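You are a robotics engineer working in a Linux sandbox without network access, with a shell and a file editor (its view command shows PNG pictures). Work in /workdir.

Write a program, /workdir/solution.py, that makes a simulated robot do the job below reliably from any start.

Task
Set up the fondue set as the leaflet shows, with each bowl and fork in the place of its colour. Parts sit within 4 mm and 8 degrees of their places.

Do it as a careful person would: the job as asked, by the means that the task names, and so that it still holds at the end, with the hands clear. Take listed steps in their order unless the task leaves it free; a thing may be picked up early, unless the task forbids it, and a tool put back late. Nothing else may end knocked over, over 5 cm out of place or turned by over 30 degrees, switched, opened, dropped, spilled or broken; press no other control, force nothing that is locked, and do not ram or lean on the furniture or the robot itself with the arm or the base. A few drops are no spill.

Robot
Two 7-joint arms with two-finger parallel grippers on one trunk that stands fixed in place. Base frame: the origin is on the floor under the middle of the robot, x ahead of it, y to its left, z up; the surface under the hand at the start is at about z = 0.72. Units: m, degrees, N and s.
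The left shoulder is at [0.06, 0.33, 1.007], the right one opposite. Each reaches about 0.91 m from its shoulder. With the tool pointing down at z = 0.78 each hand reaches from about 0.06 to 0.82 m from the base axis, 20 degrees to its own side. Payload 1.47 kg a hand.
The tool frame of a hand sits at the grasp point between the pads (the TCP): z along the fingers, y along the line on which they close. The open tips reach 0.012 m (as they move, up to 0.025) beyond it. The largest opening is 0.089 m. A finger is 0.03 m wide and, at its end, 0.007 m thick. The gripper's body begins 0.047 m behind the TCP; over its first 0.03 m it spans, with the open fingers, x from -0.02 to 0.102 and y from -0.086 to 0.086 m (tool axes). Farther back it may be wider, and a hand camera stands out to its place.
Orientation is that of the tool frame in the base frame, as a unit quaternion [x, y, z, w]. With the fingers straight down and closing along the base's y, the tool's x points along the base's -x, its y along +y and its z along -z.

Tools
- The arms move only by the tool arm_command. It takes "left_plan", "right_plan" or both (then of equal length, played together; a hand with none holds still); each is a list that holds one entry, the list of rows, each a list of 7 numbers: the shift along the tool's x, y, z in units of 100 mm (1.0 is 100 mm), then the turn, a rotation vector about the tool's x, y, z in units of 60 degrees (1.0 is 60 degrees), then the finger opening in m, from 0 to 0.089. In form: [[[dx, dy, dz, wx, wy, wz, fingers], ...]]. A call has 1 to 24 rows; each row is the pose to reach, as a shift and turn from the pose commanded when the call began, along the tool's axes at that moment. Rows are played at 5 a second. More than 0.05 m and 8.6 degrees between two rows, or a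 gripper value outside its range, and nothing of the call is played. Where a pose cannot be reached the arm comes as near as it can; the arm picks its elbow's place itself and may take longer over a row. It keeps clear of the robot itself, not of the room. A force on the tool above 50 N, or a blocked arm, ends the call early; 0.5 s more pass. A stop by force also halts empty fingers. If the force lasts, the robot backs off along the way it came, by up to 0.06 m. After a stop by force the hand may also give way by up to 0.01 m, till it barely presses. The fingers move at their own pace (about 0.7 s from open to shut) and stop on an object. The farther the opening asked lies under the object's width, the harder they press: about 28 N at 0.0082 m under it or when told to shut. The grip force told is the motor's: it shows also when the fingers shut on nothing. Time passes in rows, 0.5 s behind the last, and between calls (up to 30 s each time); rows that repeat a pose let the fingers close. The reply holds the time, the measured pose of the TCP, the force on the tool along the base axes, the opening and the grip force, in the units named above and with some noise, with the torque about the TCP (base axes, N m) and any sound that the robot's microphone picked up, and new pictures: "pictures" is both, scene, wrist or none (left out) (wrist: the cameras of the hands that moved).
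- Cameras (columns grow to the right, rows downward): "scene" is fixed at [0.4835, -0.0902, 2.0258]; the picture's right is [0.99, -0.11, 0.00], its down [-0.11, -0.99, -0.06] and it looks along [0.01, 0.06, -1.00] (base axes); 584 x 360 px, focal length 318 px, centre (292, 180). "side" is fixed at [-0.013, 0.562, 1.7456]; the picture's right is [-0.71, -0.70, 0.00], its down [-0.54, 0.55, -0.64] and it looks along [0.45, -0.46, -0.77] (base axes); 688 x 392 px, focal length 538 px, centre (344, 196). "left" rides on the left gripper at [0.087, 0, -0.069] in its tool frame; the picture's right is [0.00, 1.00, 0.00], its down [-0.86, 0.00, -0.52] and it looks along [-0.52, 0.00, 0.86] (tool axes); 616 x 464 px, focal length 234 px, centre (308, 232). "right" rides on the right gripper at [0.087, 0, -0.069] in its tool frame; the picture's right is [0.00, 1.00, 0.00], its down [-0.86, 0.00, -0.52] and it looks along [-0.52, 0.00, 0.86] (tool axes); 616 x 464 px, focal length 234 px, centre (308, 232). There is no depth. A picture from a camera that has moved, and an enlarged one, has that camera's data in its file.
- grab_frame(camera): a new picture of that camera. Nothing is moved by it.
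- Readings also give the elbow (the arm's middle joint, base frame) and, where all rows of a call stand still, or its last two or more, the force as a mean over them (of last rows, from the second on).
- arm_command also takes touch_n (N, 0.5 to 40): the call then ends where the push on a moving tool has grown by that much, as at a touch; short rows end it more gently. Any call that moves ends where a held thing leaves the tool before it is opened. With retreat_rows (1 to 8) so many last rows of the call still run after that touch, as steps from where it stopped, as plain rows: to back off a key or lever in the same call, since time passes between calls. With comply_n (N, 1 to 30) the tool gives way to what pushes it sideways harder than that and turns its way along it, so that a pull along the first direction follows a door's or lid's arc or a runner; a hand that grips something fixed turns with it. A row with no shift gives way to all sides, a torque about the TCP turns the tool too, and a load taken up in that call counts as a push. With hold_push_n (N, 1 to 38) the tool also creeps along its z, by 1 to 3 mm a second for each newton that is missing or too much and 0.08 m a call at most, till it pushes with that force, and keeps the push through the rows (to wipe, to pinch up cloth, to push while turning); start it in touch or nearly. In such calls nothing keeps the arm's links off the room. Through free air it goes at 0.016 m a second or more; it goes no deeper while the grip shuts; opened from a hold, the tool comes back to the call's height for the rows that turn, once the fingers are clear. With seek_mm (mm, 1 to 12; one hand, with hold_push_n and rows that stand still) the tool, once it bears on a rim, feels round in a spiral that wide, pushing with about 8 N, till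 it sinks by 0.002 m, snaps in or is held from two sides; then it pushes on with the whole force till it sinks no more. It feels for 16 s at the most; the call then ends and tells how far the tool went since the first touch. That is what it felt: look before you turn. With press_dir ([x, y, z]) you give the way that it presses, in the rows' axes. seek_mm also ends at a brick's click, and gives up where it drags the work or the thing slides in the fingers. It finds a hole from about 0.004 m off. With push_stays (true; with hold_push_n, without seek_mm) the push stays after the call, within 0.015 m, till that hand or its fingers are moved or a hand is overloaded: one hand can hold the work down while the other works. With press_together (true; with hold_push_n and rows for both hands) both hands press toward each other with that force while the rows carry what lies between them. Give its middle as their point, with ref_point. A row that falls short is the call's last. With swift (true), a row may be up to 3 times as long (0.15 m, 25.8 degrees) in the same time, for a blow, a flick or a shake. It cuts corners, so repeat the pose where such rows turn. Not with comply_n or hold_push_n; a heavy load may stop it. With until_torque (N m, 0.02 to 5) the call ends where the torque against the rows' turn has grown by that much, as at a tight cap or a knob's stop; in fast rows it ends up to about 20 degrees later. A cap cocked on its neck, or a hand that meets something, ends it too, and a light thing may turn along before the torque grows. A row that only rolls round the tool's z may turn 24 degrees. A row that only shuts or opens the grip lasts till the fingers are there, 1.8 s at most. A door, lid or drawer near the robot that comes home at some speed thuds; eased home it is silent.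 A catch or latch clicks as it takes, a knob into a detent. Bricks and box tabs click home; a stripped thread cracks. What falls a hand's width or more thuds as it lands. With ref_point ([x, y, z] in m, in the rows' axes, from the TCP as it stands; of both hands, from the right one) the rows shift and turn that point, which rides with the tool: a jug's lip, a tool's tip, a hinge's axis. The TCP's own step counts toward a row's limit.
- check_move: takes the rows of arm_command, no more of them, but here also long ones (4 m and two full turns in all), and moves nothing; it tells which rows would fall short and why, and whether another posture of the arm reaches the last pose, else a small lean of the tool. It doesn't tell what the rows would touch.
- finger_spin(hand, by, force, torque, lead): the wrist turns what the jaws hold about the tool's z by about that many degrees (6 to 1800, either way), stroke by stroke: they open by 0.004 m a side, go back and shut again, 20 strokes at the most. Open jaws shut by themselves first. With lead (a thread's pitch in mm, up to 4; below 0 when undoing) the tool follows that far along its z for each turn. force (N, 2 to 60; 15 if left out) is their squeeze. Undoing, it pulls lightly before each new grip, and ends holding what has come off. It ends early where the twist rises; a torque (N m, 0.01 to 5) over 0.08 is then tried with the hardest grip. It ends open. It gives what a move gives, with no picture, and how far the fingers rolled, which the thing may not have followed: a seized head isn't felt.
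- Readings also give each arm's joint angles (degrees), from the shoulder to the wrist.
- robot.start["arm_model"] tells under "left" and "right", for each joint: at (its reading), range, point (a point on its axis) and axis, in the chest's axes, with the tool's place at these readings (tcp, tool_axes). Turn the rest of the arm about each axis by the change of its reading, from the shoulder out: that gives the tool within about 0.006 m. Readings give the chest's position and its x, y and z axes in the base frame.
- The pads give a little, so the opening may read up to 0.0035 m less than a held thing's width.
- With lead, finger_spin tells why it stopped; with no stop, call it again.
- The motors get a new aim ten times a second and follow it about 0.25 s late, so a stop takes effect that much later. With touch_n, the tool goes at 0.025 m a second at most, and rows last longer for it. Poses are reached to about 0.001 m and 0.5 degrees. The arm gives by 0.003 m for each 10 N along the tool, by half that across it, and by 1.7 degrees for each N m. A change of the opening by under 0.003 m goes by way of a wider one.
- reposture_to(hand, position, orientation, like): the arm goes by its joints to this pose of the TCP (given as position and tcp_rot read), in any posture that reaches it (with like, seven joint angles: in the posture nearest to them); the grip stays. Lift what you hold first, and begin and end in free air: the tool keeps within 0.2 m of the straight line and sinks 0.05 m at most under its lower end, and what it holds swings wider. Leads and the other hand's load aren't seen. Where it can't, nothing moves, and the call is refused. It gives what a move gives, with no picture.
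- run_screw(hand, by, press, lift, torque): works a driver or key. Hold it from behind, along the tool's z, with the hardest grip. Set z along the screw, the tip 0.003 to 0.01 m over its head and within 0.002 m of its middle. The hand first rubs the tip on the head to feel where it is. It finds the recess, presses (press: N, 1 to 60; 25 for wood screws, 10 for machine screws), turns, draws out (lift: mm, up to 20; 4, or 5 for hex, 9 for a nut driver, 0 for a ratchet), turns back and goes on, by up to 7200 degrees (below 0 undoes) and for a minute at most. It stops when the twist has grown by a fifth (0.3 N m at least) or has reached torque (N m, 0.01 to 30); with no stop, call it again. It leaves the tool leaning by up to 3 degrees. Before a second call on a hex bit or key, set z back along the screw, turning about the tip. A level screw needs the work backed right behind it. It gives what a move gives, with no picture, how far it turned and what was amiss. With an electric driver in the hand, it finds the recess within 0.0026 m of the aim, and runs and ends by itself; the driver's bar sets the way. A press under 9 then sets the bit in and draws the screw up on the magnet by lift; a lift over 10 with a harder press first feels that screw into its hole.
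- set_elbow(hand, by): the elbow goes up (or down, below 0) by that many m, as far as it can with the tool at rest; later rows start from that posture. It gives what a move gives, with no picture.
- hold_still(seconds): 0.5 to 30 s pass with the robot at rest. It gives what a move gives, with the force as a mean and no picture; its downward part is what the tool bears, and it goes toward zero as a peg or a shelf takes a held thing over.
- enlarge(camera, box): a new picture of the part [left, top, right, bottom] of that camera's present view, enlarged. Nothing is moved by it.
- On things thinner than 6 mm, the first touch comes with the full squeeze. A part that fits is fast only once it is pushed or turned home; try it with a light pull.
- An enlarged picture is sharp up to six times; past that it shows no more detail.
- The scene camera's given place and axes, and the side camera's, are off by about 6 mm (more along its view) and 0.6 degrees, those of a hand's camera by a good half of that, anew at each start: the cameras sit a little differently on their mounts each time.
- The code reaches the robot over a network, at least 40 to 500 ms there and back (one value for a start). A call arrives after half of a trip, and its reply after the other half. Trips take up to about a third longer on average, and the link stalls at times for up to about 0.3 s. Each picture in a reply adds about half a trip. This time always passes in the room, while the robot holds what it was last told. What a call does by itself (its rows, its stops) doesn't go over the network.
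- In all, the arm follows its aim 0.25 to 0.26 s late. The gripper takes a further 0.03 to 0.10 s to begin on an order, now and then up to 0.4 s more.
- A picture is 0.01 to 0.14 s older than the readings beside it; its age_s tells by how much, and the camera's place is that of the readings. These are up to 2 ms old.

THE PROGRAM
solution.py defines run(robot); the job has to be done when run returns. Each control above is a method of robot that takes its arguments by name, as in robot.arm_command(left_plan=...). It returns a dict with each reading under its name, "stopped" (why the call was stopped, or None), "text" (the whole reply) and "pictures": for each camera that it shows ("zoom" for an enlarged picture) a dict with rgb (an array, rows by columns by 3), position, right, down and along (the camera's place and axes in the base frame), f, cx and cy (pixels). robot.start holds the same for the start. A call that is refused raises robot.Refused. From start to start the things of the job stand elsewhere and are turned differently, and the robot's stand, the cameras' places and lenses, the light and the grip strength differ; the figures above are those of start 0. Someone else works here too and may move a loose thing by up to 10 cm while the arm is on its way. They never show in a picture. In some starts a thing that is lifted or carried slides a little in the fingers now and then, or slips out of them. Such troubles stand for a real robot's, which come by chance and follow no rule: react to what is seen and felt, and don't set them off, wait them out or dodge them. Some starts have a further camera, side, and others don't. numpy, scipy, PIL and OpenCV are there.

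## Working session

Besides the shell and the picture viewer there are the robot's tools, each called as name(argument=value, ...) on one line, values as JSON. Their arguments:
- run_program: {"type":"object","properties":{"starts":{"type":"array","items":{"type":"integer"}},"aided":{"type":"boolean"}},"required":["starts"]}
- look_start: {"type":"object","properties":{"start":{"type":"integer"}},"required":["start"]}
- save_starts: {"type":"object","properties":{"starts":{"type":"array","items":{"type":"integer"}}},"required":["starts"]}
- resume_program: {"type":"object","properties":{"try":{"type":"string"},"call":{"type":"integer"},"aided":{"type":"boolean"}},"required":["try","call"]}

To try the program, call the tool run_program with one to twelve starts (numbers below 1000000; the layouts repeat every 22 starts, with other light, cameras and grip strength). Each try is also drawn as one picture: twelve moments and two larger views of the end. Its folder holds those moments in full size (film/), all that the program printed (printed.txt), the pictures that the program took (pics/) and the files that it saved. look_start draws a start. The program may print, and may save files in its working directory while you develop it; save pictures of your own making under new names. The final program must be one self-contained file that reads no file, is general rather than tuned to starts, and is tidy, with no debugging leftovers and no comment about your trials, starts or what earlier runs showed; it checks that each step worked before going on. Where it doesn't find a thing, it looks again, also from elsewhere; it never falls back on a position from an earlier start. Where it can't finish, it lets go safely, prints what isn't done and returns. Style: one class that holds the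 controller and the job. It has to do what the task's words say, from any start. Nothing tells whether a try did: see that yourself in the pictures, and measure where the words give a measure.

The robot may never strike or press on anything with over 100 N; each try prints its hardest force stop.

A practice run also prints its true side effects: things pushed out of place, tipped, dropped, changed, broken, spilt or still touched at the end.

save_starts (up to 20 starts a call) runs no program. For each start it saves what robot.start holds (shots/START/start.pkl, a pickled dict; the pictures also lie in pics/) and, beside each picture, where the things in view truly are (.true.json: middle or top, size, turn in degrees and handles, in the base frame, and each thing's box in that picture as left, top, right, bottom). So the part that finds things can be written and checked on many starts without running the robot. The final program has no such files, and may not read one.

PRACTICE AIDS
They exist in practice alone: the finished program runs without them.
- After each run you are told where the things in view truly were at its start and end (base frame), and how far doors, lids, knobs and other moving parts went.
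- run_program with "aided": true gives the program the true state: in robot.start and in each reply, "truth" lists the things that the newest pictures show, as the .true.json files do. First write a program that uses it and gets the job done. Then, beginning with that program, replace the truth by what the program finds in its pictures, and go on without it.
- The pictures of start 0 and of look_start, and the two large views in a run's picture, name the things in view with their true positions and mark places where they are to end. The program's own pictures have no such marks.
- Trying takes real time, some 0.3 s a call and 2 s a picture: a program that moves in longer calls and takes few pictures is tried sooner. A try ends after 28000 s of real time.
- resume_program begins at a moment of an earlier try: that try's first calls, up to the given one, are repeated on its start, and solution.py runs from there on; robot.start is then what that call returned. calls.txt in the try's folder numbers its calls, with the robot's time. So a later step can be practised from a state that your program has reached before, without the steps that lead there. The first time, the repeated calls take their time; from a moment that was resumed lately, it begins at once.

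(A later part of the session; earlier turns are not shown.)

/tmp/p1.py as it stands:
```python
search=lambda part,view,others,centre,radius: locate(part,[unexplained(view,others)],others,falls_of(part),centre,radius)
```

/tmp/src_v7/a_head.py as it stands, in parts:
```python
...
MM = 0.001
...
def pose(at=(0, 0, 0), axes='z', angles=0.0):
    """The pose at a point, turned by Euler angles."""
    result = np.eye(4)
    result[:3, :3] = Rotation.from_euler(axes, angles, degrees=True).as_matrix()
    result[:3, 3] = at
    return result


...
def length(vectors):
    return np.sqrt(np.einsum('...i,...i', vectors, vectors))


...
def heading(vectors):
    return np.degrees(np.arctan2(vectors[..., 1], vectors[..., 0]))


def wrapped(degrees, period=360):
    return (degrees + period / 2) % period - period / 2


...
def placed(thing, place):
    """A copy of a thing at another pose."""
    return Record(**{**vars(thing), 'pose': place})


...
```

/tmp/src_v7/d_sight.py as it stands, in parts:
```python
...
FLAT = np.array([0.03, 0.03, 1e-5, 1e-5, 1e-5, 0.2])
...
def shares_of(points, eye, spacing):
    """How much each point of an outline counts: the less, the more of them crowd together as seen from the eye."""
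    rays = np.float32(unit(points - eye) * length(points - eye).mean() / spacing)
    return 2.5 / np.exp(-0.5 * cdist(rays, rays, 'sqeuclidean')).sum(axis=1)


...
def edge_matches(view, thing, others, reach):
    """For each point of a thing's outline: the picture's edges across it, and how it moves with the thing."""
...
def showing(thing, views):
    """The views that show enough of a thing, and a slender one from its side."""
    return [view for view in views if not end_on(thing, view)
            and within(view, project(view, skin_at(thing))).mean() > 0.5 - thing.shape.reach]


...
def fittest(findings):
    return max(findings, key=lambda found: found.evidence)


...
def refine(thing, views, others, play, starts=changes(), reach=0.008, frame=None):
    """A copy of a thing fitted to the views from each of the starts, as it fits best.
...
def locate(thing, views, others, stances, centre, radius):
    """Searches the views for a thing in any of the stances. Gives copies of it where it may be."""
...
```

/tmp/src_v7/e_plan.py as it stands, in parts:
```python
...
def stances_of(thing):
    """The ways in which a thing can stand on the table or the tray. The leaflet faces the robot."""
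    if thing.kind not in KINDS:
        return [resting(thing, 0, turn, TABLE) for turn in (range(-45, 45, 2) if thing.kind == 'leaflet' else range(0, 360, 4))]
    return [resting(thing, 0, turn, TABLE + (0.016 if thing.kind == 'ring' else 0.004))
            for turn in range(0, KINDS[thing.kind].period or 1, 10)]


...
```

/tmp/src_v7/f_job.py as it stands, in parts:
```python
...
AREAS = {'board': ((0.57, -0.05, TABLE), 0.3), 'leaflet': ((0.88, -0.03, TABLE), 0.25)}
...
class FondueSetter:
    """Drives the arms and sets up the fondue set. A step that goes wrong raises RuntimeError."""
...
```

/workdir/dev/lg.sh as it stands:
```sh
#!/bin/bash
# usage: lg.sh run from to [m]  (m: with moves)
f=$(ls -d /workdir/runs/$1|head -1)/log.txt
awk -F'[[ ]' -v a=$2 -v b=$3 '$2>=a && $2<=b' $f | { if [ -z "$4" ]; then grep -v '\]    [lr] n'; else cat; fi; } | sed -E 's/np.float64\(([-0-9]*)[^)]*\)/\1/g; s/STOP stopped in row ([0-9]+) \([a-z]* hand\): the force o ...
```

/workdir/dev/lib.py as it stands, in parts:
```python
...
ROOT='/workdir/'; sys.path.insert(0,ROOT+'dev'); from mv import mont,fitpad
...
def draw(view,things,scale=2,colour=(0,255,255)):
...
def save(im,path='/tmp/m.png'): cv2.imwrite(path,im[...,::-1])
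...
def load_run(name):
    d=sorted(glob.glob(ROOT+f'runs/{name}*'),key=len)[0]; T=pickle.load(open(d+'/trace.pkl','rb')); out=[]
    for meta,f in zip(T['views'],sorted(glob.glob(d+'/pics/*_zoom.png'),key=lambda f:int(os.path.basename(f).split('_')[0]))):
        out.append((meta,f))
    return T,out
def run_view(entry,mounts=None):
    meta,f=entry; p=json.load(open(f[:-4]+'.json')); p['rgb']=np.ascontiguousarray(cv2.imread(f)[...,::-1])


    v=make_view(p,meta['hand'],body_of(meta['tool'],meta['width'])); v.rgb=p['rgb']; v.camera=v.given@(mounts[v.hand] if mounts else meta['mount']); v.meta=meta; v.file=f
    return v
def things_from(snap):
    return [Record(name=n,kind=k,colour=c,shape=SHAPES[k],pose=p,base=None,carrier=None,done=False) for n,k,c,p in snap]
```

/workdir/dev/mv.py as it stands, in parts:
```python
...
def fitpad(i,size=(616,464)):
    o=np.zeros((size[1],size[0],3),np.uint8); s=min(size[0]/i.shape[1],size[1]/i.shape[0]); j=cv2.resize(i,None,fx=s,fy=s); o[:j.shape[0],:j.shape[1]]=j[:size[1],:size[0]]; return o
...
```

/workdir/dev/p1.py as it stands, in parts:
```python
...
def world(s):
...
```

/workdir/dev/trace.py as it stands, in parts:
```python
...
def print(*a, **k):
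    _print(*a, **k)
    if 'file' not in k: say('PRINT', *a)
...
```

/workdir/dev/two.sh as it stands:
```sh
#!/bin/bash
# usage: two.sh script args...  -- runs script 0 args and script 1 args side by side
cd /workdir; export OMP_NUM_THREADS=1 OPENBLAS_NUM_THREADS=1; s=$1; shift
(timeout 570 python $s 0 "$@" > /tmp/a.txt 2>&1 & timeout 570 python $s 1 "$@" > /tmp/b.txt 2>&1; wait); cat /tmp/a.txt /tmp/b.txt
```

run_program(starts=[212,213,214,215,216,217,218,219,220,221,227,228])

```text
start 212: the program ran to its end; ended at 933 s after 390 calls; force stops 0; side effects: none; picture: runs/022_start212/film.png
truly, at the start (base frame, m): fondue board middle [0.513, -0.004, 0.779], turned -174.0 degrees; stand leg middle [0.419, 0.201, 0.768], turned -90.0 degrees; stand leg middle [0.474, 0.201, 0.768], turned -90.0 degrees; stand leg middle [0.529, 0.201, 0.768], turned -90.0 degrees; candle cup middle [0.318, -0.487, 0.732], turned 85.0 degrees; tea light middle [0.424, -0.539, 0.728], turned 145.0 degrees; pot ring middle [0.603, -0.254, 0.744], turned -87.0 degrees; fondue pot middle [0.445, -0.285, 0.758], turned 162.0 degrees; fondue lid middle [0.63, -0.411, 0.757], turned 55.0 degrees; red dip bowl middle [0.774, 0.294, 0.741], turned -43.0 degrees; red fondue fork middle [0.644, 0.252, 0.824], turned -90.0 degrees; yellow dip bowl middle [0.559, 0.288, 0.749], turned 156.0 degrees; yellow fondue fork middle [0.644, 0.352, 0.824], turned -90.0 degrees; green dip bowl middle [0.335, 0.172, 0.741], turned -176.0 degrees; green fondue fork middle [0.644, 0.202, 0.824], turned -90.0 degrees; blue dip bowl middle [0.443, 0.298, 0.749], turned 23.0 degrees
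truly, at the end (base frame, m): fondue board middle [0.513, -0.004, 0.779], turned -174.0 degrees; stand leg middle [0.468, 0.035, 0.77], turned -94.0 degrees; stand leg middle [0.549, 0.043, 0.77], turned -94.0 degrees; stand leg middle [0.516, -0.031, 0.77], turned -70.0 degrees; candle cup middle [0.511, 0.017, 0.744], turned 80.0 degrees; tea light middle [0.512, 0.016, 0.756], turned 153.0 degrees; pot ring middle [0.512, 0.016, 0.804], turned -54.0 degrees; fondue pot middle [0.509, 0.047, 0.831], turned -173.0 degrees; fondue lid middle [0.513, 0.016, 0.875], turned 49.0 degrees; red dip bowl middle [0.618, 0.069, 0.753], turned -39.0 degrees; red fondue fork middle [0.594, -0.081, 0.83], turned -174.0 degrees; yellow dip bowl middle [0.627, -0.014, 0.753], turned 142.0 degrees; yellow fondue fork middle [0.546, -0.086, 0.83], turned -173.0 degrees; green dip bowl middle [0.404, -0.036, 0.753], turned -180.0 degrees; green fondue fork middle [0.498, -0.091, 0.83], turned -176.0 degrees; blue dip bowl middle [0.395, 0.047, 0.753], turned -29.0 degrees
The fondue set is set up.

start 213: the program ran to its end; ended at 1205 s after 427 calls; force stops 0; side effects: none; picture: runs/022_start213/film.png
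truly, at the start (base frame, m): fondue board middle [0.525, -0.067, 0.779], turned 3.0 degrees; stand leg middle [0.395, 0.208, 0.768], turned -86.0 degrees; stand leg middle [0.45, 0.211, 0.768], turned -86.0 degrees; stand leg middle [0.505, 0.215, 0.768], turned -86.0 degrees; candle cup middle [0.329, -0.461, 0.732], turned -87.0 degrees; tea light middle [0.317, -0.364, 0.728], turned 75.0 degrees; pot ring middle [0.596, -0.286, 0.744], turned -77.0 degrees; fondue pot middle [0.465, -0.349, 0.758], turned 13.0 degrees; fondue lid middle [0.626, -0.47, 0.752], turned 98.0 degrees; red dip bowl middle [0.798, 0.351, 0.741], turned 51.0 degrees; red fondue fork middle [0.616, 0.272, 0.824], turned -86.0 degrees; yellow dip bowl middle [0.369, 0.1, 0.741], turned -18.0 degrees; yellow fondue fork middle [0.61, 0.372, 0.824], turned -86.0 degrees; green dip bowl middle [0.545, 0.312, 0.749], turned -109.0 degrees; green fondue fork middle [0.619, 0.222, 0.824], turned -86.0 degrees; blue dip bowl middle [0.392, 0.368, 0.749], turned 13.0 degrees
truly, at the end (base frame, m): fondue board middle [0.525, -0.068, 0.779], turned 3.0 degrees; stand leg middle [0.486, -0.113, 0.77], turned -86.0 degrees; stand leg middle [0.567, -0.109, 0.77], turned -87.0 degrees; stand leg middle [0.523, -0.04, 0.77], turned -87.0 degrees; candle cup middle [0.526, -0.088, 0.744], turned -94.0 degrees; tea light middle [0.525, -0.088, 0.756], turned 74.0 degrees; pot ring middle [0.526, -0.088, 0.804], turned -117.0 degrees; fondue pot middle [0.528, -0.119, 0.831], turned 1.0 degrees; fondue lid middle [0.526, -0.088, 0.875], turned 103.0 degrees; red dip bowl middle [0.415, -0.135, 0.753], turned 55.0 degrees; red fondue fork middle [0.449, 0.014, 0.83], turned 2.0 degrees; yellow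 dip bowl middle [0.412, -0.051, 0.753], turned 5.0 degrees; yellow fondue fork middle [0.496, 0.016, 0.83], turned 1.0 degrees; green dip bowl middle [0.635, -0.04, 0.753], turned -89.0 degrees; green fondue fork middle [0.544, 0.019, 0.83], turned 3.0 degrees; blue dip bowl middle [0.64, -0.124, 0.753], turned 48.0 degrees
The fondue set is set up.

start 214: the program ran to its end; ended at 1044 s after 415 calls; force stops 0; side effects: none; picture: runs/022_start214/film.png
truly, at the start (base frame, m): fondue board middle [0.676, -0.132, 0.779], turned 95.0 degrees; stand leg middle [0.515, 0.095, 0.768], turned -90.0 degrees; stand leg middle [0.57, 0.095, 0.768], turned -90.0 degrees; stand leg middle [0.625, 0.095, 0.768], turned -90.0 degrees; candle cup middle [0.496, -0.144, 0.732], turned 43.0 degrees; tea light middle [0.413, -0.381, 0.728], turned 105.0 degrees; pot ring middle [0.692, -0.384, 0.744], turned -85.0 degrees; fondue pot middle [0.55, -0.483, 0.758], turned 176.0 degrees; fondue lid middle [0.753, -0.578, 0.75], turned 32.0 degrees; red dip bowl middle [0.492, 0.309, 0.741], turned -132.0 degrees; red fondue fork middle [0.74, 0.145, 0.824], turned -90.0 degrees; yellow dip bowl middle [0.851, 0.264, 0.741], turned -99.0 degrees; yellow fondue fork middle [0.74, 0.245, 0.824], turned -90.0 degrees; green dip bowl middle [0.648, 0.251, 0.749], turned -94.0 degrees; green fondue fork middle [0.74, 0.095, 0.824], turned -90.0 degrees; blue dip bowl middle [0.408, 0.149, 0.741], turned 123.0 degrees
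truly, at the end (base frame, m): fondue board middle [0.676, -0.132, 0.779], turned 95.0 degrees; stand leg middle [0.717, -0.088, 0.77], turned -85.0 degrees; stand leg middle [0.723, -0.169, 0.77], turned -85.0 degrees; stand leg middle [0.649, -0.134, 0.77], turned -95.0 degrees; candle cup middle [0.697, -0.13, 0.744], turned 44.0 degrees; tea light middle [0.697, -0.13, 0.756], turned 106.0 degrees; pot ring middle [0.697, -0.131, 0.804], turned -26.0 degrees; fondue pot middle [0.727, -0.129, 0.831], turned 92.0 degrees; fondue lid middle [0.696, -0.132, 0.875], turned 37.0 degrees; red dip bowl middle [0.748, -0.238, 0.753], turned -124.0 degrees; red fondue fork middle [0.597, -0.211, 0.83], turned -85.0 degrees; yellow dip bowl middle [0.664, -0.245, 0.753], turned -127.0 degrees; yellow fondue fork middle [0.594, -0.163, 0.83], turned -85.0 degrees; green dip bowl middle [0.646, -0.022, 0.753], turned -118.0 degrees; green fondue fork middle [0.59, -0.115, 0.83], turned -86.0 degrees; blue dip bowl middle [0.73, -0.015, 0.753], turned 179.0 degrees
Setback: the pot slipped out of the fingers.
The fondue set is set up.

start 215: the program ran to its end; ended at 1096 s after 423 calls; force stops 0; side effects: none; picture: runs/022_start215/film.png
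truly, at the start (base frame, m): fondue board middle [0.623, -0.014, 0.779], turned -94.0 degrees; stand leg middle [0.515, 0.195, 0.768], turned -90.0 degrees; stand leg middle [0.57, 0.195, 0.768], turned -90.0 degrees; stand leg middle [0.625, 0.195, 0.768], turned -90.0 degrees; candle cup middle [0.451, -0.055, 0.732], turned 60.0 degrees; tea light middle [0.87, -0.334, 0.728], turned 2.0 degrees; pot ring middle [0.667, -0.297, 0.744], turned -82.0 degrees; fondue pot middle [0.511, -0.452, 0.758], turned -54.0 degrees; fondue lid middle [0.76, -0.48, 0.749], turned 84.0 degrees; red dip bowl middle [0.595, 0.418, 0.741], turned 75.0 degrees; red fondue fork middle [0.74, 0.245, 0.824], turned -90.0 degrees; yellow dip bowl middle [0.426, 0.13, 0.741], turned -87.0 degrees; yellow fondue fork middle [0.74, 0.345, 0.824], turned -90.0 degrees; green dip bowl middle [0.618, 0.286, 0.749], turned -143.0 degrees; green fondue fork middle [0.74, 0.195, 0.824], turned -90.0 degrees; blue dip bowl middle [0.842, 0.38, 0.741], turned 67.0 degrees
truly, at the end (base frame, m): fondue board middle [0.623, -0.014, 0.779], turned -94.0 degrees; stand leg middle [0.65, -0.016, 0.77], turned -94.0 degrees; stand leg middle [0.578, -0.052, 0.77], turned -94.0 degrees; stand leg middle [0.583, 0.029, 0.77], turned -94.0 degrees; candle cup middle [0.603, -0.012, 0.744], turned -81.0 degrees; tea light middle [0.603, -0.011, 0.756], turned -10.0 degrees; pot ring middle [0.604, -0.012, 0.804], turned -94.0 degrees; fondue pot middle [0.573, -0.009, 0.831], turned -94.0 degrees; fondue lid middle [0.606, -0.011, 0.875], turned 79.0 degrees; red dip bowl middle [0.569, 0.102, 0.753], turned 70.0 degrees; red fondue fork middle [0.713, 0.052, 0.83], turned -96.0 degrees; yellow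 dip bowl middle [0.653, 0.097, 0.753], turned -129.0 degrees; yellow fondue fork middle [0.71, 0.004, 0.83], turned -96.0 degrees; green dip bowl middle [0.638, -0.127, 0.753], turned -117.0 degrees; green fondue fork middle [0.707, -0.043, 0.83], turned -94.0 degrees; blue dip bowl middle [0.554, -0.122, 0.753], turned 92.0 degrees
Setback: the cup slipped out of the fingers.
The fondue set is set up.

start 216: the program ran to its end; ended at 1030 s after 398 calls; force stops 0; side effects: none; picture: runs/022_start216/film.png
truly, at the start (base frame, m): fondue board middle [0.504, 0.025, 0.779], turned -82.0 degrees; stand leg middle [0.365, 0.245, 0.768], turned -90.0 degrees; stand leg middle [0.42, 0.245, 0.768], turned -90.0 degrees; stand leg middle [0.475, 0.245, 0.768], turned -90.0 degrees; candle cup middle [0.296, -0.401, 0.732], turned 70.0 degrees; tea light middle [0.38, -0.487, 0.728], turned 36.0 degrees; pot ring middle [0.576, -0.245, 0.744], turned -91.0 degrees; fondue pot middle [0.32, -0.244, 0.75], turned 63.0 degrees; fondue lid middle [0.616, -0.424, 0.753], turned 103.0 degrees; red dip bowl middle [0.387, 0.449, 0.745], turned -73.0 degrees; red fondue fork middle [0.59, 0.295, 0.824], turned -90.0 degrees; yellow dip bowl middle [0.328, 0.037, 0.741], turned -74.0 degrees; yellow fondue fork middle [0.59, 0.395, 0.824], turned -90.0 degrees; green dip bowl middle [0.476, 0.463, 0.741], turned -77.0 degrees; green fondue fork middle [0.59, 0.245, 0.824], turned -90.0 degrees; blue dip bowl middle [0.771, 0.43, 0.741], turned -147.0 degrees
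truly, at the end (base frame, m): fondue board middle [0.5, 0.026, 0.779], turned -82.0 degrees; stand leg middle [0.452, 0.06, 0.77], turned -92.0 degrees; stand leg middle [0.463, -0.021, 0.77], turned -92.0 degrees; stand leg middle [0.527, 0.03, 0.77], turned -90.0 degrees; candle cup middle [0.481, 0.024, 0.744], turned 26.0 degrees; tea light middle [0.481, 0.024, 0.756], turned 35.0 degrees; pot ring middle [0.48, 0.023, 0.804], turned -82.0 degrees; fondue pot middle [0.45, 0.018, 0.831], turned -82.0 degrees; fondue lid middle [0.481, 0.022, 0.875], turned 102.0 degrees; red dip bowl middle [0.423, 0.127, 0.753], turned -74.0 degrees; red fondue fork middle [0.574, 0.109, 0.83], turned -81.0 degrees; yellow dip bowl middle [0.506, 0.14, 0.753], turned -106.0 degrees; yellow fondue fork middle [0.582, 0.062, 0.83], turned -80.0 degrees; green dip bowl middle [0.538, -0.082, 0.753], turned -136.0 degrees; green fondue fork middle [0.588, 0.014, 0.83], turned -81.0 degrees; blue dip bowl middle [0.454, -0.093, 0.753], turned -145.0 degrees
The fondue set is set up.

start 217: the program ran to its end; ended at 1019 s after 407 calls; force stops 0; side effects: none; picture: runs/022_start217/film.png
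truly, at the start (base frame, m): fondue board middle [0.53, -0.028, 0.779], turned -88.0 degrees; stand leg middle [0.415, 0.195, 0.768], turned -90.0 degrees; stand leg middle [0.47, 0.195, 0.768], turned -90.0 degrees; stand leg middle [0.525, 0.195, 0.768], turned -90.0 degrees; candle cup middle [0.373, -0.44, 0.737], turned -107.0 degrees; tea light middle [0.474, -0.247, 0.736], turned -115.0 degrees; pot ring middle [0.597, -0.278, 0.744], turned -90.0 degrees; fondue pot middle [0.373, -0.293, 0.756], turned 179.0 degrees; fondue lid middle [0.6, -0.478, 0.75], turned -163.0 degrees; red dip bowl middle [0.82, 0.199, 0.741], turned 102.0 degrees; red fondue fork middle [0.64, 0.245, 0.824], turned -90.0 degrees; yellow dip bowl middle [0.567, 0.256, 0.749], turned -84.0 degrees; yellow fondue fork middle [0.64, 0.345, 0.824], turned -90.0 degrees; green dip bowl middle [0.325, 0.329, 0.741], turned -102.0 degrees; green fondue fork middle [0.64, 0.195, 0.824], turned -90.0 degrees; blue dip bowl middle [0.338, 0.1, 0.741], turned 123.0 degrees
truly, at the end (base frame, m): fondue board middle [0.53, -0.028, 0.779], turned -88.0 degrees; stand leg middle [0.489, -0.07, 0.77], turned -87.0 degrees; stand leg middle [0.485, 0.011, 0.77], turned -87.0 degrees; stand leg middle [0.557, -0.027, 0.77], turned -97.0 degrees; candle cup middle [0.511, -0.029, 0.744], turned -75.0 degrees; tea light middle [0.511, -0.028, 0.756], turned -111.0 degrees; pot ring middle [0.511, -0.029, 0.804], turned -88.0 degrees; fondue pot middle [0.48, -0.029, 0.831], turned -88.0 degrees; fondue lid middle [0.512, -0.027, 0.875], turned -161.0 degrees; red dip bowl middle [0.463, 0.082, 0.753], turned 44.0 degrees; red fondue fork middle [0.613, 0.048, 0.83], turned -87.0 degrees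; yellow dip bowl middle [0.547, 0.085, 0.753], turned -140.0 degrees; yellow fondue fork middle [0.614, -0.001, 0.83], turned -88.0 degrees; green dip bowl middle [0.557, -0.138, 0.753], turned -101.0 degrees; green fondue fork middle [0.617, -0.049, 0.83], turned -87.0 degrees; blue dip bowl middle [0.473, -0.142, 0.753], turned 126.0 degrees
Setback: the grip on the leg missed.
The fondue set is set up.

start 218: the program ran to its end; ended at 247 s after 57 calls; force stops 0; side effects: none; picture: runs/022_start218/film.png
truly, at the start (base frame, m): fondue board middle [0.553, -0.02, 0.779], turned -96.0 degrees; stand leg middle [0.415, 0.195, 0.768], turned -90.0 degrees; stand leg middle [0.47, 0.195, 0.768], turned -90.0 degrees; stand leg middle [0.525, 0.195, 0.768], turned -90.0 degrees; candle cup middle [0.45, -0.534, 0.732], turned -117.0 degrees; tea light middle [0.376, -0.475, 0.728], turned 177.0 degrees; pot ring middle [0.592, -0.267, 0.744], turned -91.0 degrees; fondue pot middle [0.449, -0.297, 0.758], turned -1.0 degrees; fondue lid middle [0.62, -0.461, 0.751], turned -35.0 degrees; red dip bowl middle [0.836, 0.266, 0.741], turned 117.0 degrees; red fondue fork middle [0.64, 0.245, 0.824], turned -90.0 degrees; yellow dip bowl middle [0.334, 0.155, 0.741], turned -140.0 degrees; yellow fondue fork middle [0.64, 0.345, 0.824], turned -90.0 degrees; green dip bowl middle [0.554, 0.256, 0.749], turned -111.0 degrees; green fondue fork middle [0.64, 0.195, 0.824], turned -90.0 degrees; blue dip bowl middle [0.344, 0.049, 0.741], turned 123.0 degrees
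truly, at the end (base frame, m): fondue board middle [0.553, -0.02, 0.779], turned -96.0 degrees; stand leg middle [0.415, 0.195, 0.768], turned -90.0 degrees; stand leg middle [0.47, 0.195, 0.768], turned -90.0 degrees; stand leg middle [0.525, 0.195, 0.768], turned -90.0 degrees; candle cup middle [0.45, -0.534, 0.732], turned -117.0 degrees; tea light middle [0.376, -0.475, 0.728], turned 177.0 degrees; pot ring middle [0.592, -0.267, 0.744], turned -91.0 degrees; fondue pot middle [0.449, -0.297, 0.758], turned -1.0 degrees; fondue lid middle [0.62, -0.461, 0.751], turned -35.0 degrees; red dip bowl middle [0.836, 0.266, 0.741], turned 117.0 degrees; red fondue fork middle [0.64, 0.245, 0.824], turned -90.0 degrees; yellow dip bowl middle [0.334, 0.155, 0.741], turned -140.0 degrees; yellow fondue fork middle [0.64, 0.345, 0.824], turned -90.0 degrees; green dip bowl middle [0.554, 0.256, 0.749], turned -111.0 degrees; green fondue fork middle [0.64, 0.195, 0.824], turned -90.0 degrees; blue dip bowl middle [0.344, 0.049, 0.741], turned 123.0 degrees
Stopped: the board is not to be seen.
Not done: cup, tea light, leg, leg, leg, ring, blue bowl, green bowl, yellow bowl, red bowl, blue fork, green fork, yellow fork, red fork, pot, lid.

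start 219: the program ran to its end; ended at 1009 s after 392 calls; force stops 0; side effects: none; picture: runs/022_start219/film.png
truly, at the start (base frame, m): fondue board middle [0.533, 0.028, 0.779], turned -94.0 degrees; stand leg middle [0.376, 0.247, 0.768], turned -89.0 degrees; stand leg middle [0.431, 0.248, 0.768], turned -89.0 degrees; stand leg middle [0.486, 0.249, 0.768], turned -89.0 degrees; candle cup middle [0.291, -0.385, 0.732], turned 58.0 degrees; tea light middle [0.447, -0.451, 0.728], turned 5.0 degrees; pot ring middle [0.547, -0.228, 0.744], turned -90.0 degrees; fondue pot middle [0.281, -0.153, 0.75], turned -27.0 degrees; fondue lid middle [0.568, -0.428, 0.75], turned -79.0 degrees; red dip bowl middle [0.387, 0.451, 0.745], turned 110.0 degrees; red fondue fork middle [0.6, 0.301, 0.824], turned -89.0 degrees; yellow dip bowl middle [0.543, 0.409, 0.749], turned 168.0 degrees; yellow fondue fork middle [0.599, 0.401, 0.824], turned -89.0 degrees; green dip bowl middle [0.31, 0.02, 0.741], turned 139.0 degrees; green fondue fork middle [0.601, 0.251, 0.824], turned -89.0 degrees; blue dip bowl middle [0.807, 0.306, 0.741], turned 140.0 degrees
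truly, at the end (base frame, m): fondue board middle [0.533, 0.028, 0.779], turned -94.0 degrees; stand leg middle [0.492, 0.071, 0.77], turned -95.0 degrees; stand leg middle [0.487, -0.01, 0.77], turned -94.0 degrees; stand leg middle [0.56, 0.026, 0.77], turned -104.0 degrees; candle cup middle [0.513, 0.03, 0.744], turned 34.0 degrees; tea light middle [0.513, 0.03, 0.756], turned 1.0 degrees; pot ring middle [0.513, 0.029, 0.804], turned -94.0 degrees; fondue pot middle [0.483, 0.03, 0.831], turned -92.0 degrees; fondue lid middle [0.514, 0.028, 0.875], turned -83.0 degrees; red dip bowl middle [0.478, 0.143, 0.753], turned 108.0 degrees; red fondue fork middle [0.623, 0.094, 0.83], turned -94.0 degrees; yellow dip bowl middle [0.563, 0.139, 0.753], turned 125.0 degrees; yellow fondue fork middle [0.619, 0.046, 0.83], turned -94.0 degrees; green dip bowl middle [0.547, -0.086, 0.753], turned 134.0 degrees; green fondue fork middle [0.616, -0.002, 0.83], turned -93.0 degrees; blue dip bowl middle [0.464, -0.08, 0.753], turned 176.0 degrees
The fondue set is set up.

start 220: the program ran to its end; ended at 1198 s after 430 calls; force stops 0; side effects: none; picture: runs/022_start220/film.png
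truly, at the start (base frame, m): fondue board middle [0.544, -0.08, 0.779], turned -1.0 degrees; stand leg middle [0.415, 0.195, 0.768], turned -90.0 degrees; stand leg middle [0.47, 0.195, 0.768], turned -90.0 degrees; stand leg middle [0.525, 0.195, 0.768], turned -90.0 degrees; candle cup middle [0.378, -0.539, 0.732], turned 54.0 degrees; tea light middle [0.312, -0.427, 0.728], turned -75.0 degrees; pot ring middle [0.597, -0.278, 0.744], turned -90.0 degrees; fondue pot middle [0.455, -0.31, 0.758], turned 0.0 degrees; fondue lid middle [0.537, -0.471, 0.75], turned -90.0 degrees; red dip bowl middle [0.499, 0.082, 0.741], turned -45.0 degrees; red fondue fork middle [0.64, 0.245, 0.824], turned -90.0 degrees; yellow dip bowl middle [0.647, 0.408, 0.741], turned -33.0 degrees; yellow fondue fork middle [0.64, 0.345, 0.824], turned -90.0 degrees; green dip bowl middle [0.36, 0.101, 0.741], turned -15.0 degrees; green fondue fork middle [0.64, 0.195, 0.824], turned -90.0 degrees; blue dip bowl middle [0.521, 0.252, 0.749], turned -32.0 degrees
truly, at the end (base frame, m): fondue board middle [0.544, -0.08, 0.779], turned -1.0 degrees; stand leg middle [0.583, -0.124, 0.77], turned -91.0 degrees; stand leg middle [0.544, -0.053, 0.77], turned -91.0 degrees; stand leg middle [0.502, -0.123, 0.77], turned -81.0 degrees; candle cup middle [0.544, -0.101, 0.744], turned 55.0 degrees; tea light middle [0.543, -0.101, 0.756], turned -77.0 degrees; pot ring middle [0.544, -0.1, 0.804], turned -121.0 degrees; fondue pot middle [0.543, -0.131, 0.831], turned -3.0 degrees; fondue lid middle [0.545, -0.099, 0.875], turned -92.0 degrees; red dip bowl middle [0.43, -0.14, 0.753], turned -47.0 degrees; red fondue fork middle [0.472, 0.006, 0.83], turned 0.0 degrees; yellow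 dip bowl middle [0.431, -0.057, 0.753], turned 68.0 degrees; yellow fondue fork middle [0.521, 0.005, 0.83], turned 0.0 degrees; green dip bowl middle [0.656, -0.059, 0.753], turned -18.0 degrees; green fondue fork middle [0.569, 0.004, 0.83], turned -1.0 degrees; blue dip bowl middle [0.655, -0.144, 0.753], turned -14.0 degrees
Setback: the green bowl is not where it was.
The fondue set is set up.

start 221: the program ran to its end; ended at 1288 s after 502 calls; force stops 0; side effects: none; picture: runs/022_start221/film.png
truly, at the start (base frame, m): fondue board middle [0.574, -0.119, 0.779], turned 178.0 degrees; stand leg middle [0.515, 0.095, 0.768], turned -90.0 degrees; stand leg middle [0.57, 0.095, 0.768], turned -90.0 degrees; stand leg middle [0.625, 0.095, 0.768], turned -90.0 degrees; candle cup middle [0.433, -0.426, 0.732], turned 109.0 degrees; tea light middle [0.576, -0.582, 0.733], turned 180.0 degrees; pot ring middle [0.701, -0.371, 0.744], turned -87.0 degrees; fondue pot middle [0.561, -0.411, 0.758], turned 3.0 degrees; fondue lid middle [0.709, -0.499, 0.757], turned -87.0 degrees; red dip bowl middle [0.43, 0.226, 0.741], turned 118.0 degrees; red fondue fork middle [0.74, 0.145, 0.824], turned -90.0 degrees; yellow dip bowl middle [0.839, 0.191, 0.741], turned -4.0 degrees; yellow fondue fork middle [0.74, 0.245, 0.824], turned -90.0 degrees; green dip bowl middle [0.678, 0.264, 0.749], turned 176.0 degrees; green fondue fork middle [0.74, 0.095, 0.824], turned -90.0 degrees; blue dip bowl middle [0.423, 0.132, 0.741], turned -44.0 degrees
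truly, at the end (base frame, m): fondue board middle [0.574, -0.119, 0.779], turned 178.0 degrees; stand leg middle [0.534, -0.074, 0.77], turned -92.0 degrees; stand leg middle [0.616, -0.077, 0.77], turned -96.0 degrees; stand leg middle [0.573, -0.147, 0.77], turned -62.0 degrees; candle cup middle [0.574, -0.099, 0.744], turned 115.0 degrees; tea light middle [0.573, -0.099, 0.756], turned -176.0 degrees; pot ring middle [0.575, -0.1, 0.804], turned -62.0 degrees; fondue pot middle [0.575, -0.069, 0.831], turned -180.0 degrees; fondue lid middle [0.576, -0.101, 0.875], turned -86.0 degrees; red dip bowl middle [0.688, -0.061, 0.753], turned 51.0 degrees; red fondue fork middle [0.644, -0.206, 0.83], turned 179.0 degrees; yellow dip bowl middle [0.686, -0.145, 0.753], turned -11.0 degrees; yellow fondue fork middle [0.596, -0.205, 0.83], turned -179.0 degrees; green dip bowl middle [0.461, -0.138, 0.753], turned 115.0 degrees; green fondue fork middle [0.547, -0.204, 0.83], turned 178.0 degrees; blue dip bowl middle [0.464, -0.054, 0.753], turned -54.0 degrees
Setback: the blue bowl is not where it was.
Setback: the blue bowl slipped out of the fingers.
Setback: the board is not where it was.
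Setback: the red bowl slipped out of the fingers.
Setback: the left hand found no way.
Setback: the left hand found no way.
The fondue set is set up.

start 227: the program ran to its end; ended at 944 s after 385 calls; force stops 0; side effects: none; picture: runs/022_start227/film.png
truly, at the start (base frame, m): fondue board middle [0.623, -0.027, 0.779], turned -179.0 degrees; stand leg middle [0.515, 0.195, 0.768], turned -90.0 degrees; stand leg middle [0.57, 0.195, 0.768], turned -90.0 degrees; stand leg middle [0.625, 0.195, 0.768], turned -90.0 degrees; candle cup middle [0.443, -0.259, 0.732], turned -134.0 degrees; tea light middle [0.439, -0.354, 0.728], turned 109.0 degrees; pot ring middle [0.711, -0.287, 0.744], turned -94.0 degrees; fondue pot middle [0.567, -0.309, 0.758], turned -4.0 degrees; fondue lid middle [0.704, -0.494, 0.749], turned -38.0 degrees; red dip bowl middle [0.744, 0.432, 0.741], turned -74.0 degrees; red fondue fork middle [0.74, 0.245, 0.824], turned -90.0 degrees; yellow dip bowl middle [0.434, 0.278, 0.741], turned -47.0 degrees; yellow fondue fork middle [0.74, 0.345, 0.824], turned -90.0 degrees; green dip bowl middle [0.845, 0.356, 0.741], turned -37.0 degrees; green fondue fork middle [0.74, 0.195, 0.824], turned -90.0 degrees; blue dip bowl middle [0.528, 0.416, 0.741], turned 140.0 degrees
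truly, at the end (base frame, m): fondue board middle [0.623, -0.027, 0.779], turned -179.0 degrees; stand leg middle [0.623, -0.054, 0.77], turned -89.0 degrees; stand leg middle [0.581, 0.016, 0.77], turned -90.0 degrees; stand leg middle [0.663, 0.017, 0.77], turned -89.0 degrees; candle cup middle [0.623, -0.006, 0.744], turned -131.0 degrees; tea light middle [0.623, -0.006, 0.756], turned 111.0 degrees; pot ring middle [0.623, -0.007, 0.804], turned -59.0 degrees; fondue pot middle [0.622, 0.025, 0.831], turned -176.0 degrees; fondue lid middle [0.623, -0.007, 0.875], turned 2.0 degrees; red dip bowl middle [0.734, 0.038, 0.753], turned -42.0 degrees; red fondue fork middle [0.697, -0.11, 0.83], turned -178.0 degrees; yellow dip bowl middle [0.736, -0.046, 0.753], turned -17.0 degrees; yellow fondue fork middle [0.649, -0.111, 0.83], turned -178.0 degrees; green dip bowl middle [0.512, -0.051, 0.753], turned -147.0 degrees; green fondue fork middle [0.6, -0.113, 0.83], turned -179.0 degrees; blue dip bowl middle [0.51, 0.032, 0.753], turned 141.0 degrees
The fondue set is set up.

start 228: the program ran to its end; ended at 1068 s after 416 calls; force stops 0; side effects: none; picture: runs/022_start228/film.png
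truly, at the start (base frame, m): fondue board middle [0.591, -0.108, 0.779], turned 4.0 degrees; stand leg middle [0.486, 0.062, 0.768], turned -90.0 degrees; stand leg middle [0.541, 0.061, 0.768], turned -90.0 degrees; stand leg middle [0.596, 0.061, 0.768], turned -90.0 degrees; candle cup middle [0.555, -0.595, 0.732], turned -95.0 degrees; tea light middle [0.591, -0.513, 0.736], turned 25.0 degrees; pot ring middle [0.663, -0.334, 0.744], turned -93.0 degrees; fondue pot middle [0.442, -0.417, 0.758], turned -163.0 degrees; fondue lid middle [0.727, -0.518, 0.75], turned -20.0 degrees; red dip bowl middle [0.743, 0.291, 0.741], turned -2.0 degrees; red fondue fork middle [0.711, 0.111, 0.824], turned -90.0 degrees; yellow dip bowl middle [0.497, 0.152, 0.749], turned -34.0 degrees; yellow fondue fork middle [0.711, 0.211, 0.824], turned -90.0 degrees; green dip bowl middle [0.463, 0.298, 0.741], turned 93.0 degrees; green fondue fork middle [0.711, 0.061, 0.824], turned -90.0 degrees; blue dip bowl middle [0.635, 0.233, 0.749], turned -102.0 degrees
truly, at the end (base frame, m): fondue board middle [0.591, -0.108, 0.779], turned 4.0 degrees; stand leg middle [0.553, -0.155, 0.77], turned -86.0 degrees; stand leg middle [0.635, -0.149, 0.77], turned -86.0 degrees; stand leg middle [0.589, -0.081, 0.77], turned -86.0 degrees; candle cup middle [0.592, -0.128, 0.744], turned -88.0 degrees; tea light middle [0.592, -0.128, 0.756], turned 31.0 degrees; pot ring middle [0.593, -0.128, 0.804], turned -116.0 degrees; fondue pot middle [0.595, -0.159, 0.831], turned 3.0 degrees; fondue lid middle [0.595, -0.128, 0.875], turned -16.0 degrees; red dip bowl middle [0.484, -0.177, 0.753], turned 29.0 degrees; red fondue fork middle [0.514, -0.028, 0.83], turned -176.0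 degrees; yellow dip bowl middle [0.479, -0.095, 0.753], turned -37.0 degrees; yellow fondue fork middle [0.562, -0.025, 0.83], turned -175.0 degrees; green dip bowl middle [0.701, -0.079, 0.753], turned 94.0 degrees; green fondue fork middle [0.61, -0.022, 0.83], turned -176.0 degrees; blue dip bowl middle [0.707, -0.162, 0.753], turned -55.0 degrees
Setback: the grip on the green bowl missed.
Setback: the green bowl is not where it was.
The fondue set is set up.
```

```bash
cd /workdir; W=140 dev/lg.sh 022_start218 0 60; grep -h 'accept board' runs/02[012]_*/log.txt | grep '^\[17 ' | sed -E 's/.*board ([A-Z]+) ([0-9.]+).*/\2/' | sort | paste -sd' '; cat dev/vv.py
```

```text
1 reposture_to None
2 reposture_to None
17 board FAILED 0.47 moved [.552 -.020 0.779] tilt 0.0
17 spot_standing board False
21 board FAILED 0.19 moved [.164 -.471 0.779] tilt 0.0
21 spot_standing board False
23 board FAILED 0.15 moved [.554 -0.311 0.779] tilt 0.0
23 spot_standing board False
25 board FAILED 0.23 moved [.761 -.058 0.779] tilt 0.0
25 spot_standing board False
27 board FAILED 0.44 moved [.551 -.015 0.779] tilt 0.0
27 spot_standing board False
30 board FAILED 0.27 moved [.168 .312 0.779] tilt 0.0
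30 spot_standing board False
31 set_elbow 0.076 None el 250 -> 85 tool moved 1.1
33 board FAILED 0.17 moved [.795 0.023 0.779] tilt 0.0
33 spot_standing board False
35 board FAILED 0.17 moved [.893 .083 0.779] tilt 0.0
35 spot_standing board False
39 board FAILED 0.17 moved [0.482 -.348 0.779] tilt 0.0
39 spot_standing board False
40 set_elbow 0.091 None el 251 -> 33 tool moved 0.9
42 board FAILED 0.09 moved [.512 -.358 0.779] tilt 0.0
42 spot_standing board False
44 board FAILED 0.21 moved [0.725 0.011 0.779] tilt 0.0
44 spot_standing board False
46 board FAILED 0.36 moved [.555 -.019 0.779] tilt 0.0
46 spot_standing board False
50 board FAILED 0.22 moved [.532 .273 0.779] tilt 0.0
50 spot_standing board False
51 set_elbow 0.109 None el 278 -> 56 tool moved 0.7
53 board FAILED 0.17 moved [.730 .010 0.779] tilt 0.0
53 spot_standing board False
55 board FAILED 0.29 moved [.869 .012 0.779] tilt 0.0
55 spot_standing board False
55 PRINT Stopped: the board is not to be seen.
56 PRINT Not done: cup, tea light, leg, leg, leg, ring, blue bowl, green bowl, yellow bowl, red bowl, blue fork, green fork, yellow fork, re
57 real 834ss
0.30 0.35 0.35 0.40 0.41 0.41 0.44 0.46 0.46 0.47 0.47 0.48 0.49 0.49 0.50 0.51 0.51 0.51 0.52 0.52 0.54 0.57 0.58 0.59 0.60 0.60 0.60 0.60 0.61 0.61 0.62 0.63 0.65 0.71 0.76 0.76
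# usage: vv.py [-p|-b] [-s scale] start:call ...   (run number from env R) -- views with the fitted outlines
exec(open('/workdir/dev/lib.py').read())
A=sys.argv[1:]; scale=1
if '-s' in A: i=A.index('-s'); scale=float(A[i+1]); del A[i:i+2]
ims=[]
for a in [a for a in A if not a.startswith('-')]:
    s,c=a.split(':'); T,E=load_run(f"{os.environ['R']}_start{s}"); e=min(E,key=lambda e:abs(e[0]['call']-int(c))); v=run_view(e); th=things_from(e[0]['before'])
    for f in e[0]['fits']: th[f[4]].pose=f[2]
    im=v.rgb.copy() if '-p' in A else draw(v,th,scale=1)
    cv2.putText(im,f"{s}:{e[0]['call']}",(5,24),0,0.8,(255,255,0),2); ims.append(im)
    if '-b' in A: ims.append(np.uint8(255*(v.rgb/255.)**0.7))
n=2 if len(ims)<=4 else 3 if len(ims)<=9 else 4
while len(ims)%n: ims.append(0*ims[0])
save(cv2.resize(np.vstack([np.hstack(ims[i:i+n]) for i in range(0,len(ims),n)]),None,fx=scale,fy=scale,interpolation=cv2.INTER_AREA))
```

```bash
cd /workdir; cat > /tmp/t218.py <<'EOF'
import sys; exec(open('/workdir/dev/p1.py').read().split("if __name__")[0])
T,E=load_run('022_start218'); W=world(218%22)
V=[run_view(e) for e in E]
print([e[0]['call'] for e in E])
ims=[draw(V[i],[W.board],1) for i in (3,4,7,8)]
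save(np.vstack([np.hstack([fitpad(i,616,464) for i in ims[:2]]),np.hstack([fitpad(i,616,464) for i in ims[2:]])]))
EOF
OMP_NUM_THREADS=1 python /tmp/t218.py
```

```text
[4, 6, 8, 10, 13, 15, 17, 21, 23, 25, 27, 30, 33, 35, 39, 42, 44, 46, 50, 53, 55]Traceback (most recent call last):
  File "/tmp/t218.py", line 6, in <module>
    save(np.vstack([np.hstack([fitpad(i,616,464) for i in ims[:2]]),np.hstack([fitpad(i,616,464) for i in ims[2:]])]))
                               ~~~~~~^^^^^^^^^^^
TypeError: fitpad() takes from 1 to 2 positional arguments but 3 were given
```

View /tmp/m.png

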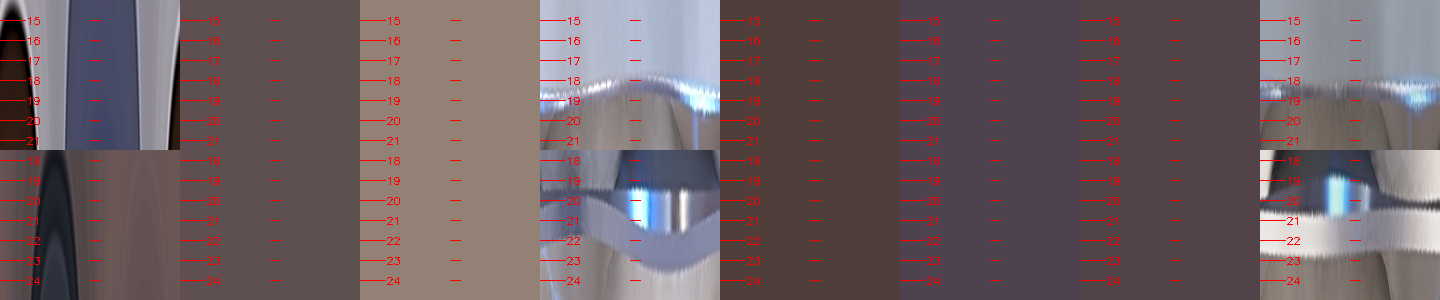

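```bash
cd /workdir; cat > dev/bd.py <<'EOF'
# uncalibrated board search: right vs wrong, by support tolerance
import sys; exec(open('/workdir/dev/p1.py').read().split("if __name__")[0])
half=int(sys.argv[1]); runs=sorted(os.path.basename(d) for pat in sys.argv[2:] for d in glob.glob(ROOT+'runs/'+pat))
def sup(thing,views,slack):
    sums=np.zeros(2)
    for view in views:
        if match:=edge_matches(view,thing,[],slack+0.8*MM):
            on=(match.strengths*(np.abs(match.offsets)<slack+match.grain)).max(axis=1); sh=shares_of(match.points,view.camera[:3,3],match.spacing); sums+=sh@on,sh.sum()
    return sums[0]/(sums[1]+8)
for name in runs[half::2]:
    T,E=load_run(name); s=int(name.split('start')[1]); W=world(s%22); V=[run_view(e) for e in E[:7]]; J=FondueSetter(W.robot)
    F=locate(J.board,V,[],stances_of(J.board),np.array(AREAS['board'][0]),AREAS['board'][1])
    ok=lambda f:length(f.pose[:3,3]-W.board.pose[:3,3])<0.015 and abs(wrapped(heading(f.pose[:3,0])-heading(W.board.pose[:3,0])))<5
    flip=placed(J.board,W.board.pose@pose((0,0.04,0),'z',180)); F.append(refine(flip,showing(flip,V),[],FLAT,reach=0.01))
    R=[f for f in F if ok(f)]; X=[f for f in F if not ok(f)]
    print(s,'fittest ok' if ok(fittest(F)) else 'WRONG',*[f"{max([sup(f,showing(f,V),k*MM) for f in R],default=0):.2f}/{max([sup(f,showing(f,V),k*MM) for f in X],default=0):.2f}" for k in (0.4,1.5,2.5)],flush=True)
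EOF
time dev/two.sh dev/bd.py '022_*' '021_*' '020_*' | sed 's/fittest //' | sort -k3 | paste - - 
```

```text
208 ok 0.30/0.20 0.48/0.27 0.60/0.34	217 ok 0.35/0.19 0.52/0.27 0.58/0.31
114 ok 0.35/0.21 0.51/0.30 0.61/0.33	201 ok 0.40/0.30 0.58/0.45 0.71/0.49
200 ok 0.41/0.21 0.58/0.30 0.64/0.36	202 ok 0.42/0.28 0.51/0.35 0.59/0.38
205 ok 0.44/0.25 0.56/0.32 0.65/0.35	216 ok 0.46/0.21 0.59/0.24 0.67/0.27
219 ok 0.46/0.25 0.64/0.32 0.72/0.36	218 ok 0.47/0.25 0.59/0.29 0.65/0.33
211 ok 0.47/0.37 0.62/0.49 0.68/0.55	220 ok 0.48/0.29 0.61/0.36 0.66/0.39
204 ok 0.49/0.25 0.63/0.30 0.75/0.34	118 ok 0.49/0.29 0.68/0.38 0.77/0.42
214 ok 0.50/0.23 0.61/0.32 0.69/0.34	110 ok 0.51/0.21 0.63/0.29 0.75/0.35
212 ok 0.51/0.27 0.63/0.34 0.71/0.40	126 ok 0.51/0.31 0.62/0.40 0.66/0.44
130 ok 0.52/0.20 0.62/0.28 0.71/0.34	206 ok 0.52/0.30 0.66/0.36 0.76/0.42
209 ok 0.54/0.20 0.69/0.26 0.78/0.33	228 ok 0.56/0.29 0.70/0.36 0.76/0.41
123 ok 0.57/0.37 0.66/0.43 0.69/0.46	131 ok 0.58/0.24 0.71/0.32 0.77/0.34
203 ok 0.60/0.24 0.83/0.30 0.89/0.35	119 ok 0.60/0.26 0.76/0.36 0.83/0.43
221 ok 0.60/0.30 0.81/0.40 0.85/0.44	113 ok 0.60/0.41 0.67/0.47 0.70/0.51
227 ok 0.61/0.26 0.83/0.34 0.86/0.36	215 ok 0.61/0.39 0.73/0.49 0.76/0.51
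129 ok 0.62/0.28 0.77/0.33 0.83/0.36	213 ok 0.63/0.33 0.80/0.40 0.85/0.44
210 ok 0.65/0.27 0.78/0.34 0.83/0.36	207 ok 0.71/0.34 0.84/0.40 0.87/0.42
111 ok 0.76/0.35 0.89/0.43 0.91/0.46	127 ok 0.76/0.36 0.84/0.41 0.85/0.42
real	8m13.580s
user	16m4.141s
sys	0m0.973s
```

```bash
cd /workdir; cat > dev/th.py <<'EOF'
# distribution of sureness by kind and stage
import glob,re,sys,collections,numpy as np
D=collections.defaultdict(list)
for f in sorted(f for r in sys.argv[1:] for f in glob.glob(f'/workdir/runs/{r}_*/log.txt')):
    if 'start111' in f: continue
    L=open(f).read().split('\n'); survey=True; held=False; s=f.split('start')[1].split('/')[0]
    for i,l in enumerate(L):
        if '] mounts' in l: survey=False
        m=re.match(r'\[(\d+) \d+s\] accept (?:red |blue |green |yellow )?(.*) (OK|FAILED) ([\d.]+) moved (\[)?',l)
        if not m: continue
        nxt=L[i+1]; prv=L[i-1]; same=lambda x:x.startswith('['+m[1]+' ')
        st='survey' if survey else 'search' if not m[5] else 'held' if (m[2] not in('board','rack') and same(nxt) and re.search('accept (board|rack)',nxt)) else 'seat' if m[2] in('board','rack') and same(prv) and 'accept' in prv else 'measure'
        D[m[2],st].append((float(m[4]),m[3],s+':'+m[1]))
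for k in sorted(D,key=lambda k:k[::-1]):
    v=sorted(D[k]); ok=[x[0] for x in v if x[1]=='OK']; bad=[x for x in v if x[1]!='OK']
    if k[1]!='search': print(k[1],k[0],len(ok),'low',ok[:4],'med',np.median(ok) if ok else '','| failed',len(bad),[f'{x[0]}@{x[2]}' for x in bad[::-1][:3]])
EOF
python dev/th.py 018 020 021 022 | tr -d "'"; cat > /tmp/cal.py <<'EOF'
import sys; exec(open('/workdir/dev/p1.py').read().split("if __name__")[0])
half=int(sys.argv[1]); runs=sorted(os.path.basename(d) for pat in sys.argv[2:] for d in glob.glob(ROOT+'runs/'+pat)); out=[]
for name in runs[half::2]:
    T,E=load_run(name); k=[i for i,e in enumerate(E) if e[0]['before'][0][3] is not None]
    if not k: continue
    C=[run_view(e,T['mounts']) for e in E[k[0]:k[0]+6]]; b=things_from(E[k[0]+6][0]['before'])[0]
    out.append(round(refine(b,C,[],FLAT,reach=0.003).sure,2))
print(*sorted(out))
EOF
dev/two.sh /tmp/cal.py '02[012]_*'
```

```text
held bowl 181 low [0.66, 0.68, 0.68, 0.69] med 0.76 | failed 0 []
held cup 50 low [0.6, 0.61, 0.62, 0.63] med 0.74 | failed 0 []
held fork 189 low [0.32, 0.32, 0.34, 0.35] med 0.56 | failed 2 [0.29@205:386, 0.26@94:285]
held leg 137 low [0.52, 0.54, 0.55, 0.55] med 0.71 | failed 0 []
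held lid 47 low [0.63, 0.69, 0.71, 0.71] med 0.76 | failed 0 []
held pot 49 low [0.63, 0.64, 0.65, 0.67] med 0.74 | failed 0 []
held ring 45 low [0.7, 0.72, 0.74, 0.74] med 0.79 | failed 0 []
held tea light 55 low [0.73, 0.73, 0.74, 0.75] med 0.78 | failed 0 []
measure board 94 low [0.56, 0.56, 0.69, 0.69] med 0.81 | failed 2 [0.14@206:344, 0.06@205:391]
measure bowl 650 low [0.65, 0.67, 0.69, 0.69] med 0.83 | failed 10 [0.39@220:191, 0.38@98:197, 0.33@221:154]
measure cup 99 low [0.63, 0.64, 0.66, 0.66] med 0.79 | failed 0 []
measure fork 597 low [0.43, 0.48, 0.5, 0.53] med 0.79 | failed 1 [0.08@205:350]
measure leg 274 low [0.65, 0.72, 0.72, 0.73] med 0.815 | failed 0 []
measure lid 143 low [0.63, 0.68, 0.68, 0.69] med 0.78 | failed 0 []
measure pot 94 low [0.61, 0.66, 0.67, 0.67] med 0.75 | failed 0 []
measure rack 1 low [0.75] med 0.75 | failed 0 []
measure ring 122 low [0.68, 0.7, 0.73, 0.73] med 0.82 | failed 1 [0.18@202:177]
measure tea light 104 low [0.65, 0.68, 0.69, 0.72] med 0.84 | failed 0 []
seat board 750 low [0.4, 0.41, 0.43, 0.45] med 0.71 | failed 5 [0.35@221:234, 0.08@206:339, 0.0@209:265]
survey board 46 low [0.5, 0.51, 0.51, 0.51] med 0.61 | failed 65 [0.49@204:17, 0.49@118:17, 0.48@220:17]
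survey bowl 184 low [0.55, 0.56, 0.56, 0.57] med 0.73 | failed 5 [0.55@130:42, 0.51@227:44, 0.5@219:51]
survey cup 46 low [0.55, 0.57, 0.57, 0.57] med 0.66 | failed 2 [0.55@210:45, 0.53@214:42]
survey fork 184 low [0.65, 0.71, 0.71, 0.71] med 0.81 | failed 0 []
survey leaflet 46 low [0.6, 0.6, 0.61, 0.61] med 0.68 | failed 1 [0.47@130:34]
survey leg 138 low [0.66, 0.67, 0.68, 0.72] med 0.8 | failed 0 []
survey lid 46 low [0.63, 0.66, 0.67, 0.67] med 0.735 | failed 1 [0.44@114:51]
survey pot 46 low [0.58, 0.62, 0.64, 0.65] med 0.705 | failed 0 []
survey rack 46 low [0.58, 0.6, 0.61, 0.62] med 0.665 | failed 0 []
survey ring 46 low [0.75, 0.76, 0.77, 0.77] med 0.81 | failed 0 []
survey tea light 46 low [0.71, 0.74, 0.74, 0.74] med 0.78 | failed 0 []
survey tray 46 low [0.68, 0.69, 0.69, 0.71] med 0.76 | failed 0 []
0.83 0.83 0.84 0.84 0.84 0.85 0.85 0.85 0.85 0.85 0.85 0.85 0.85 0.86 0.86 0.86 0.87
0.83 0.83 0.83 0.83 0.84 0.85 0.85 0.85 0.85 0.86 0.86 0.86 0.86 0.86 0.87 0.87 0.88 0.88
```

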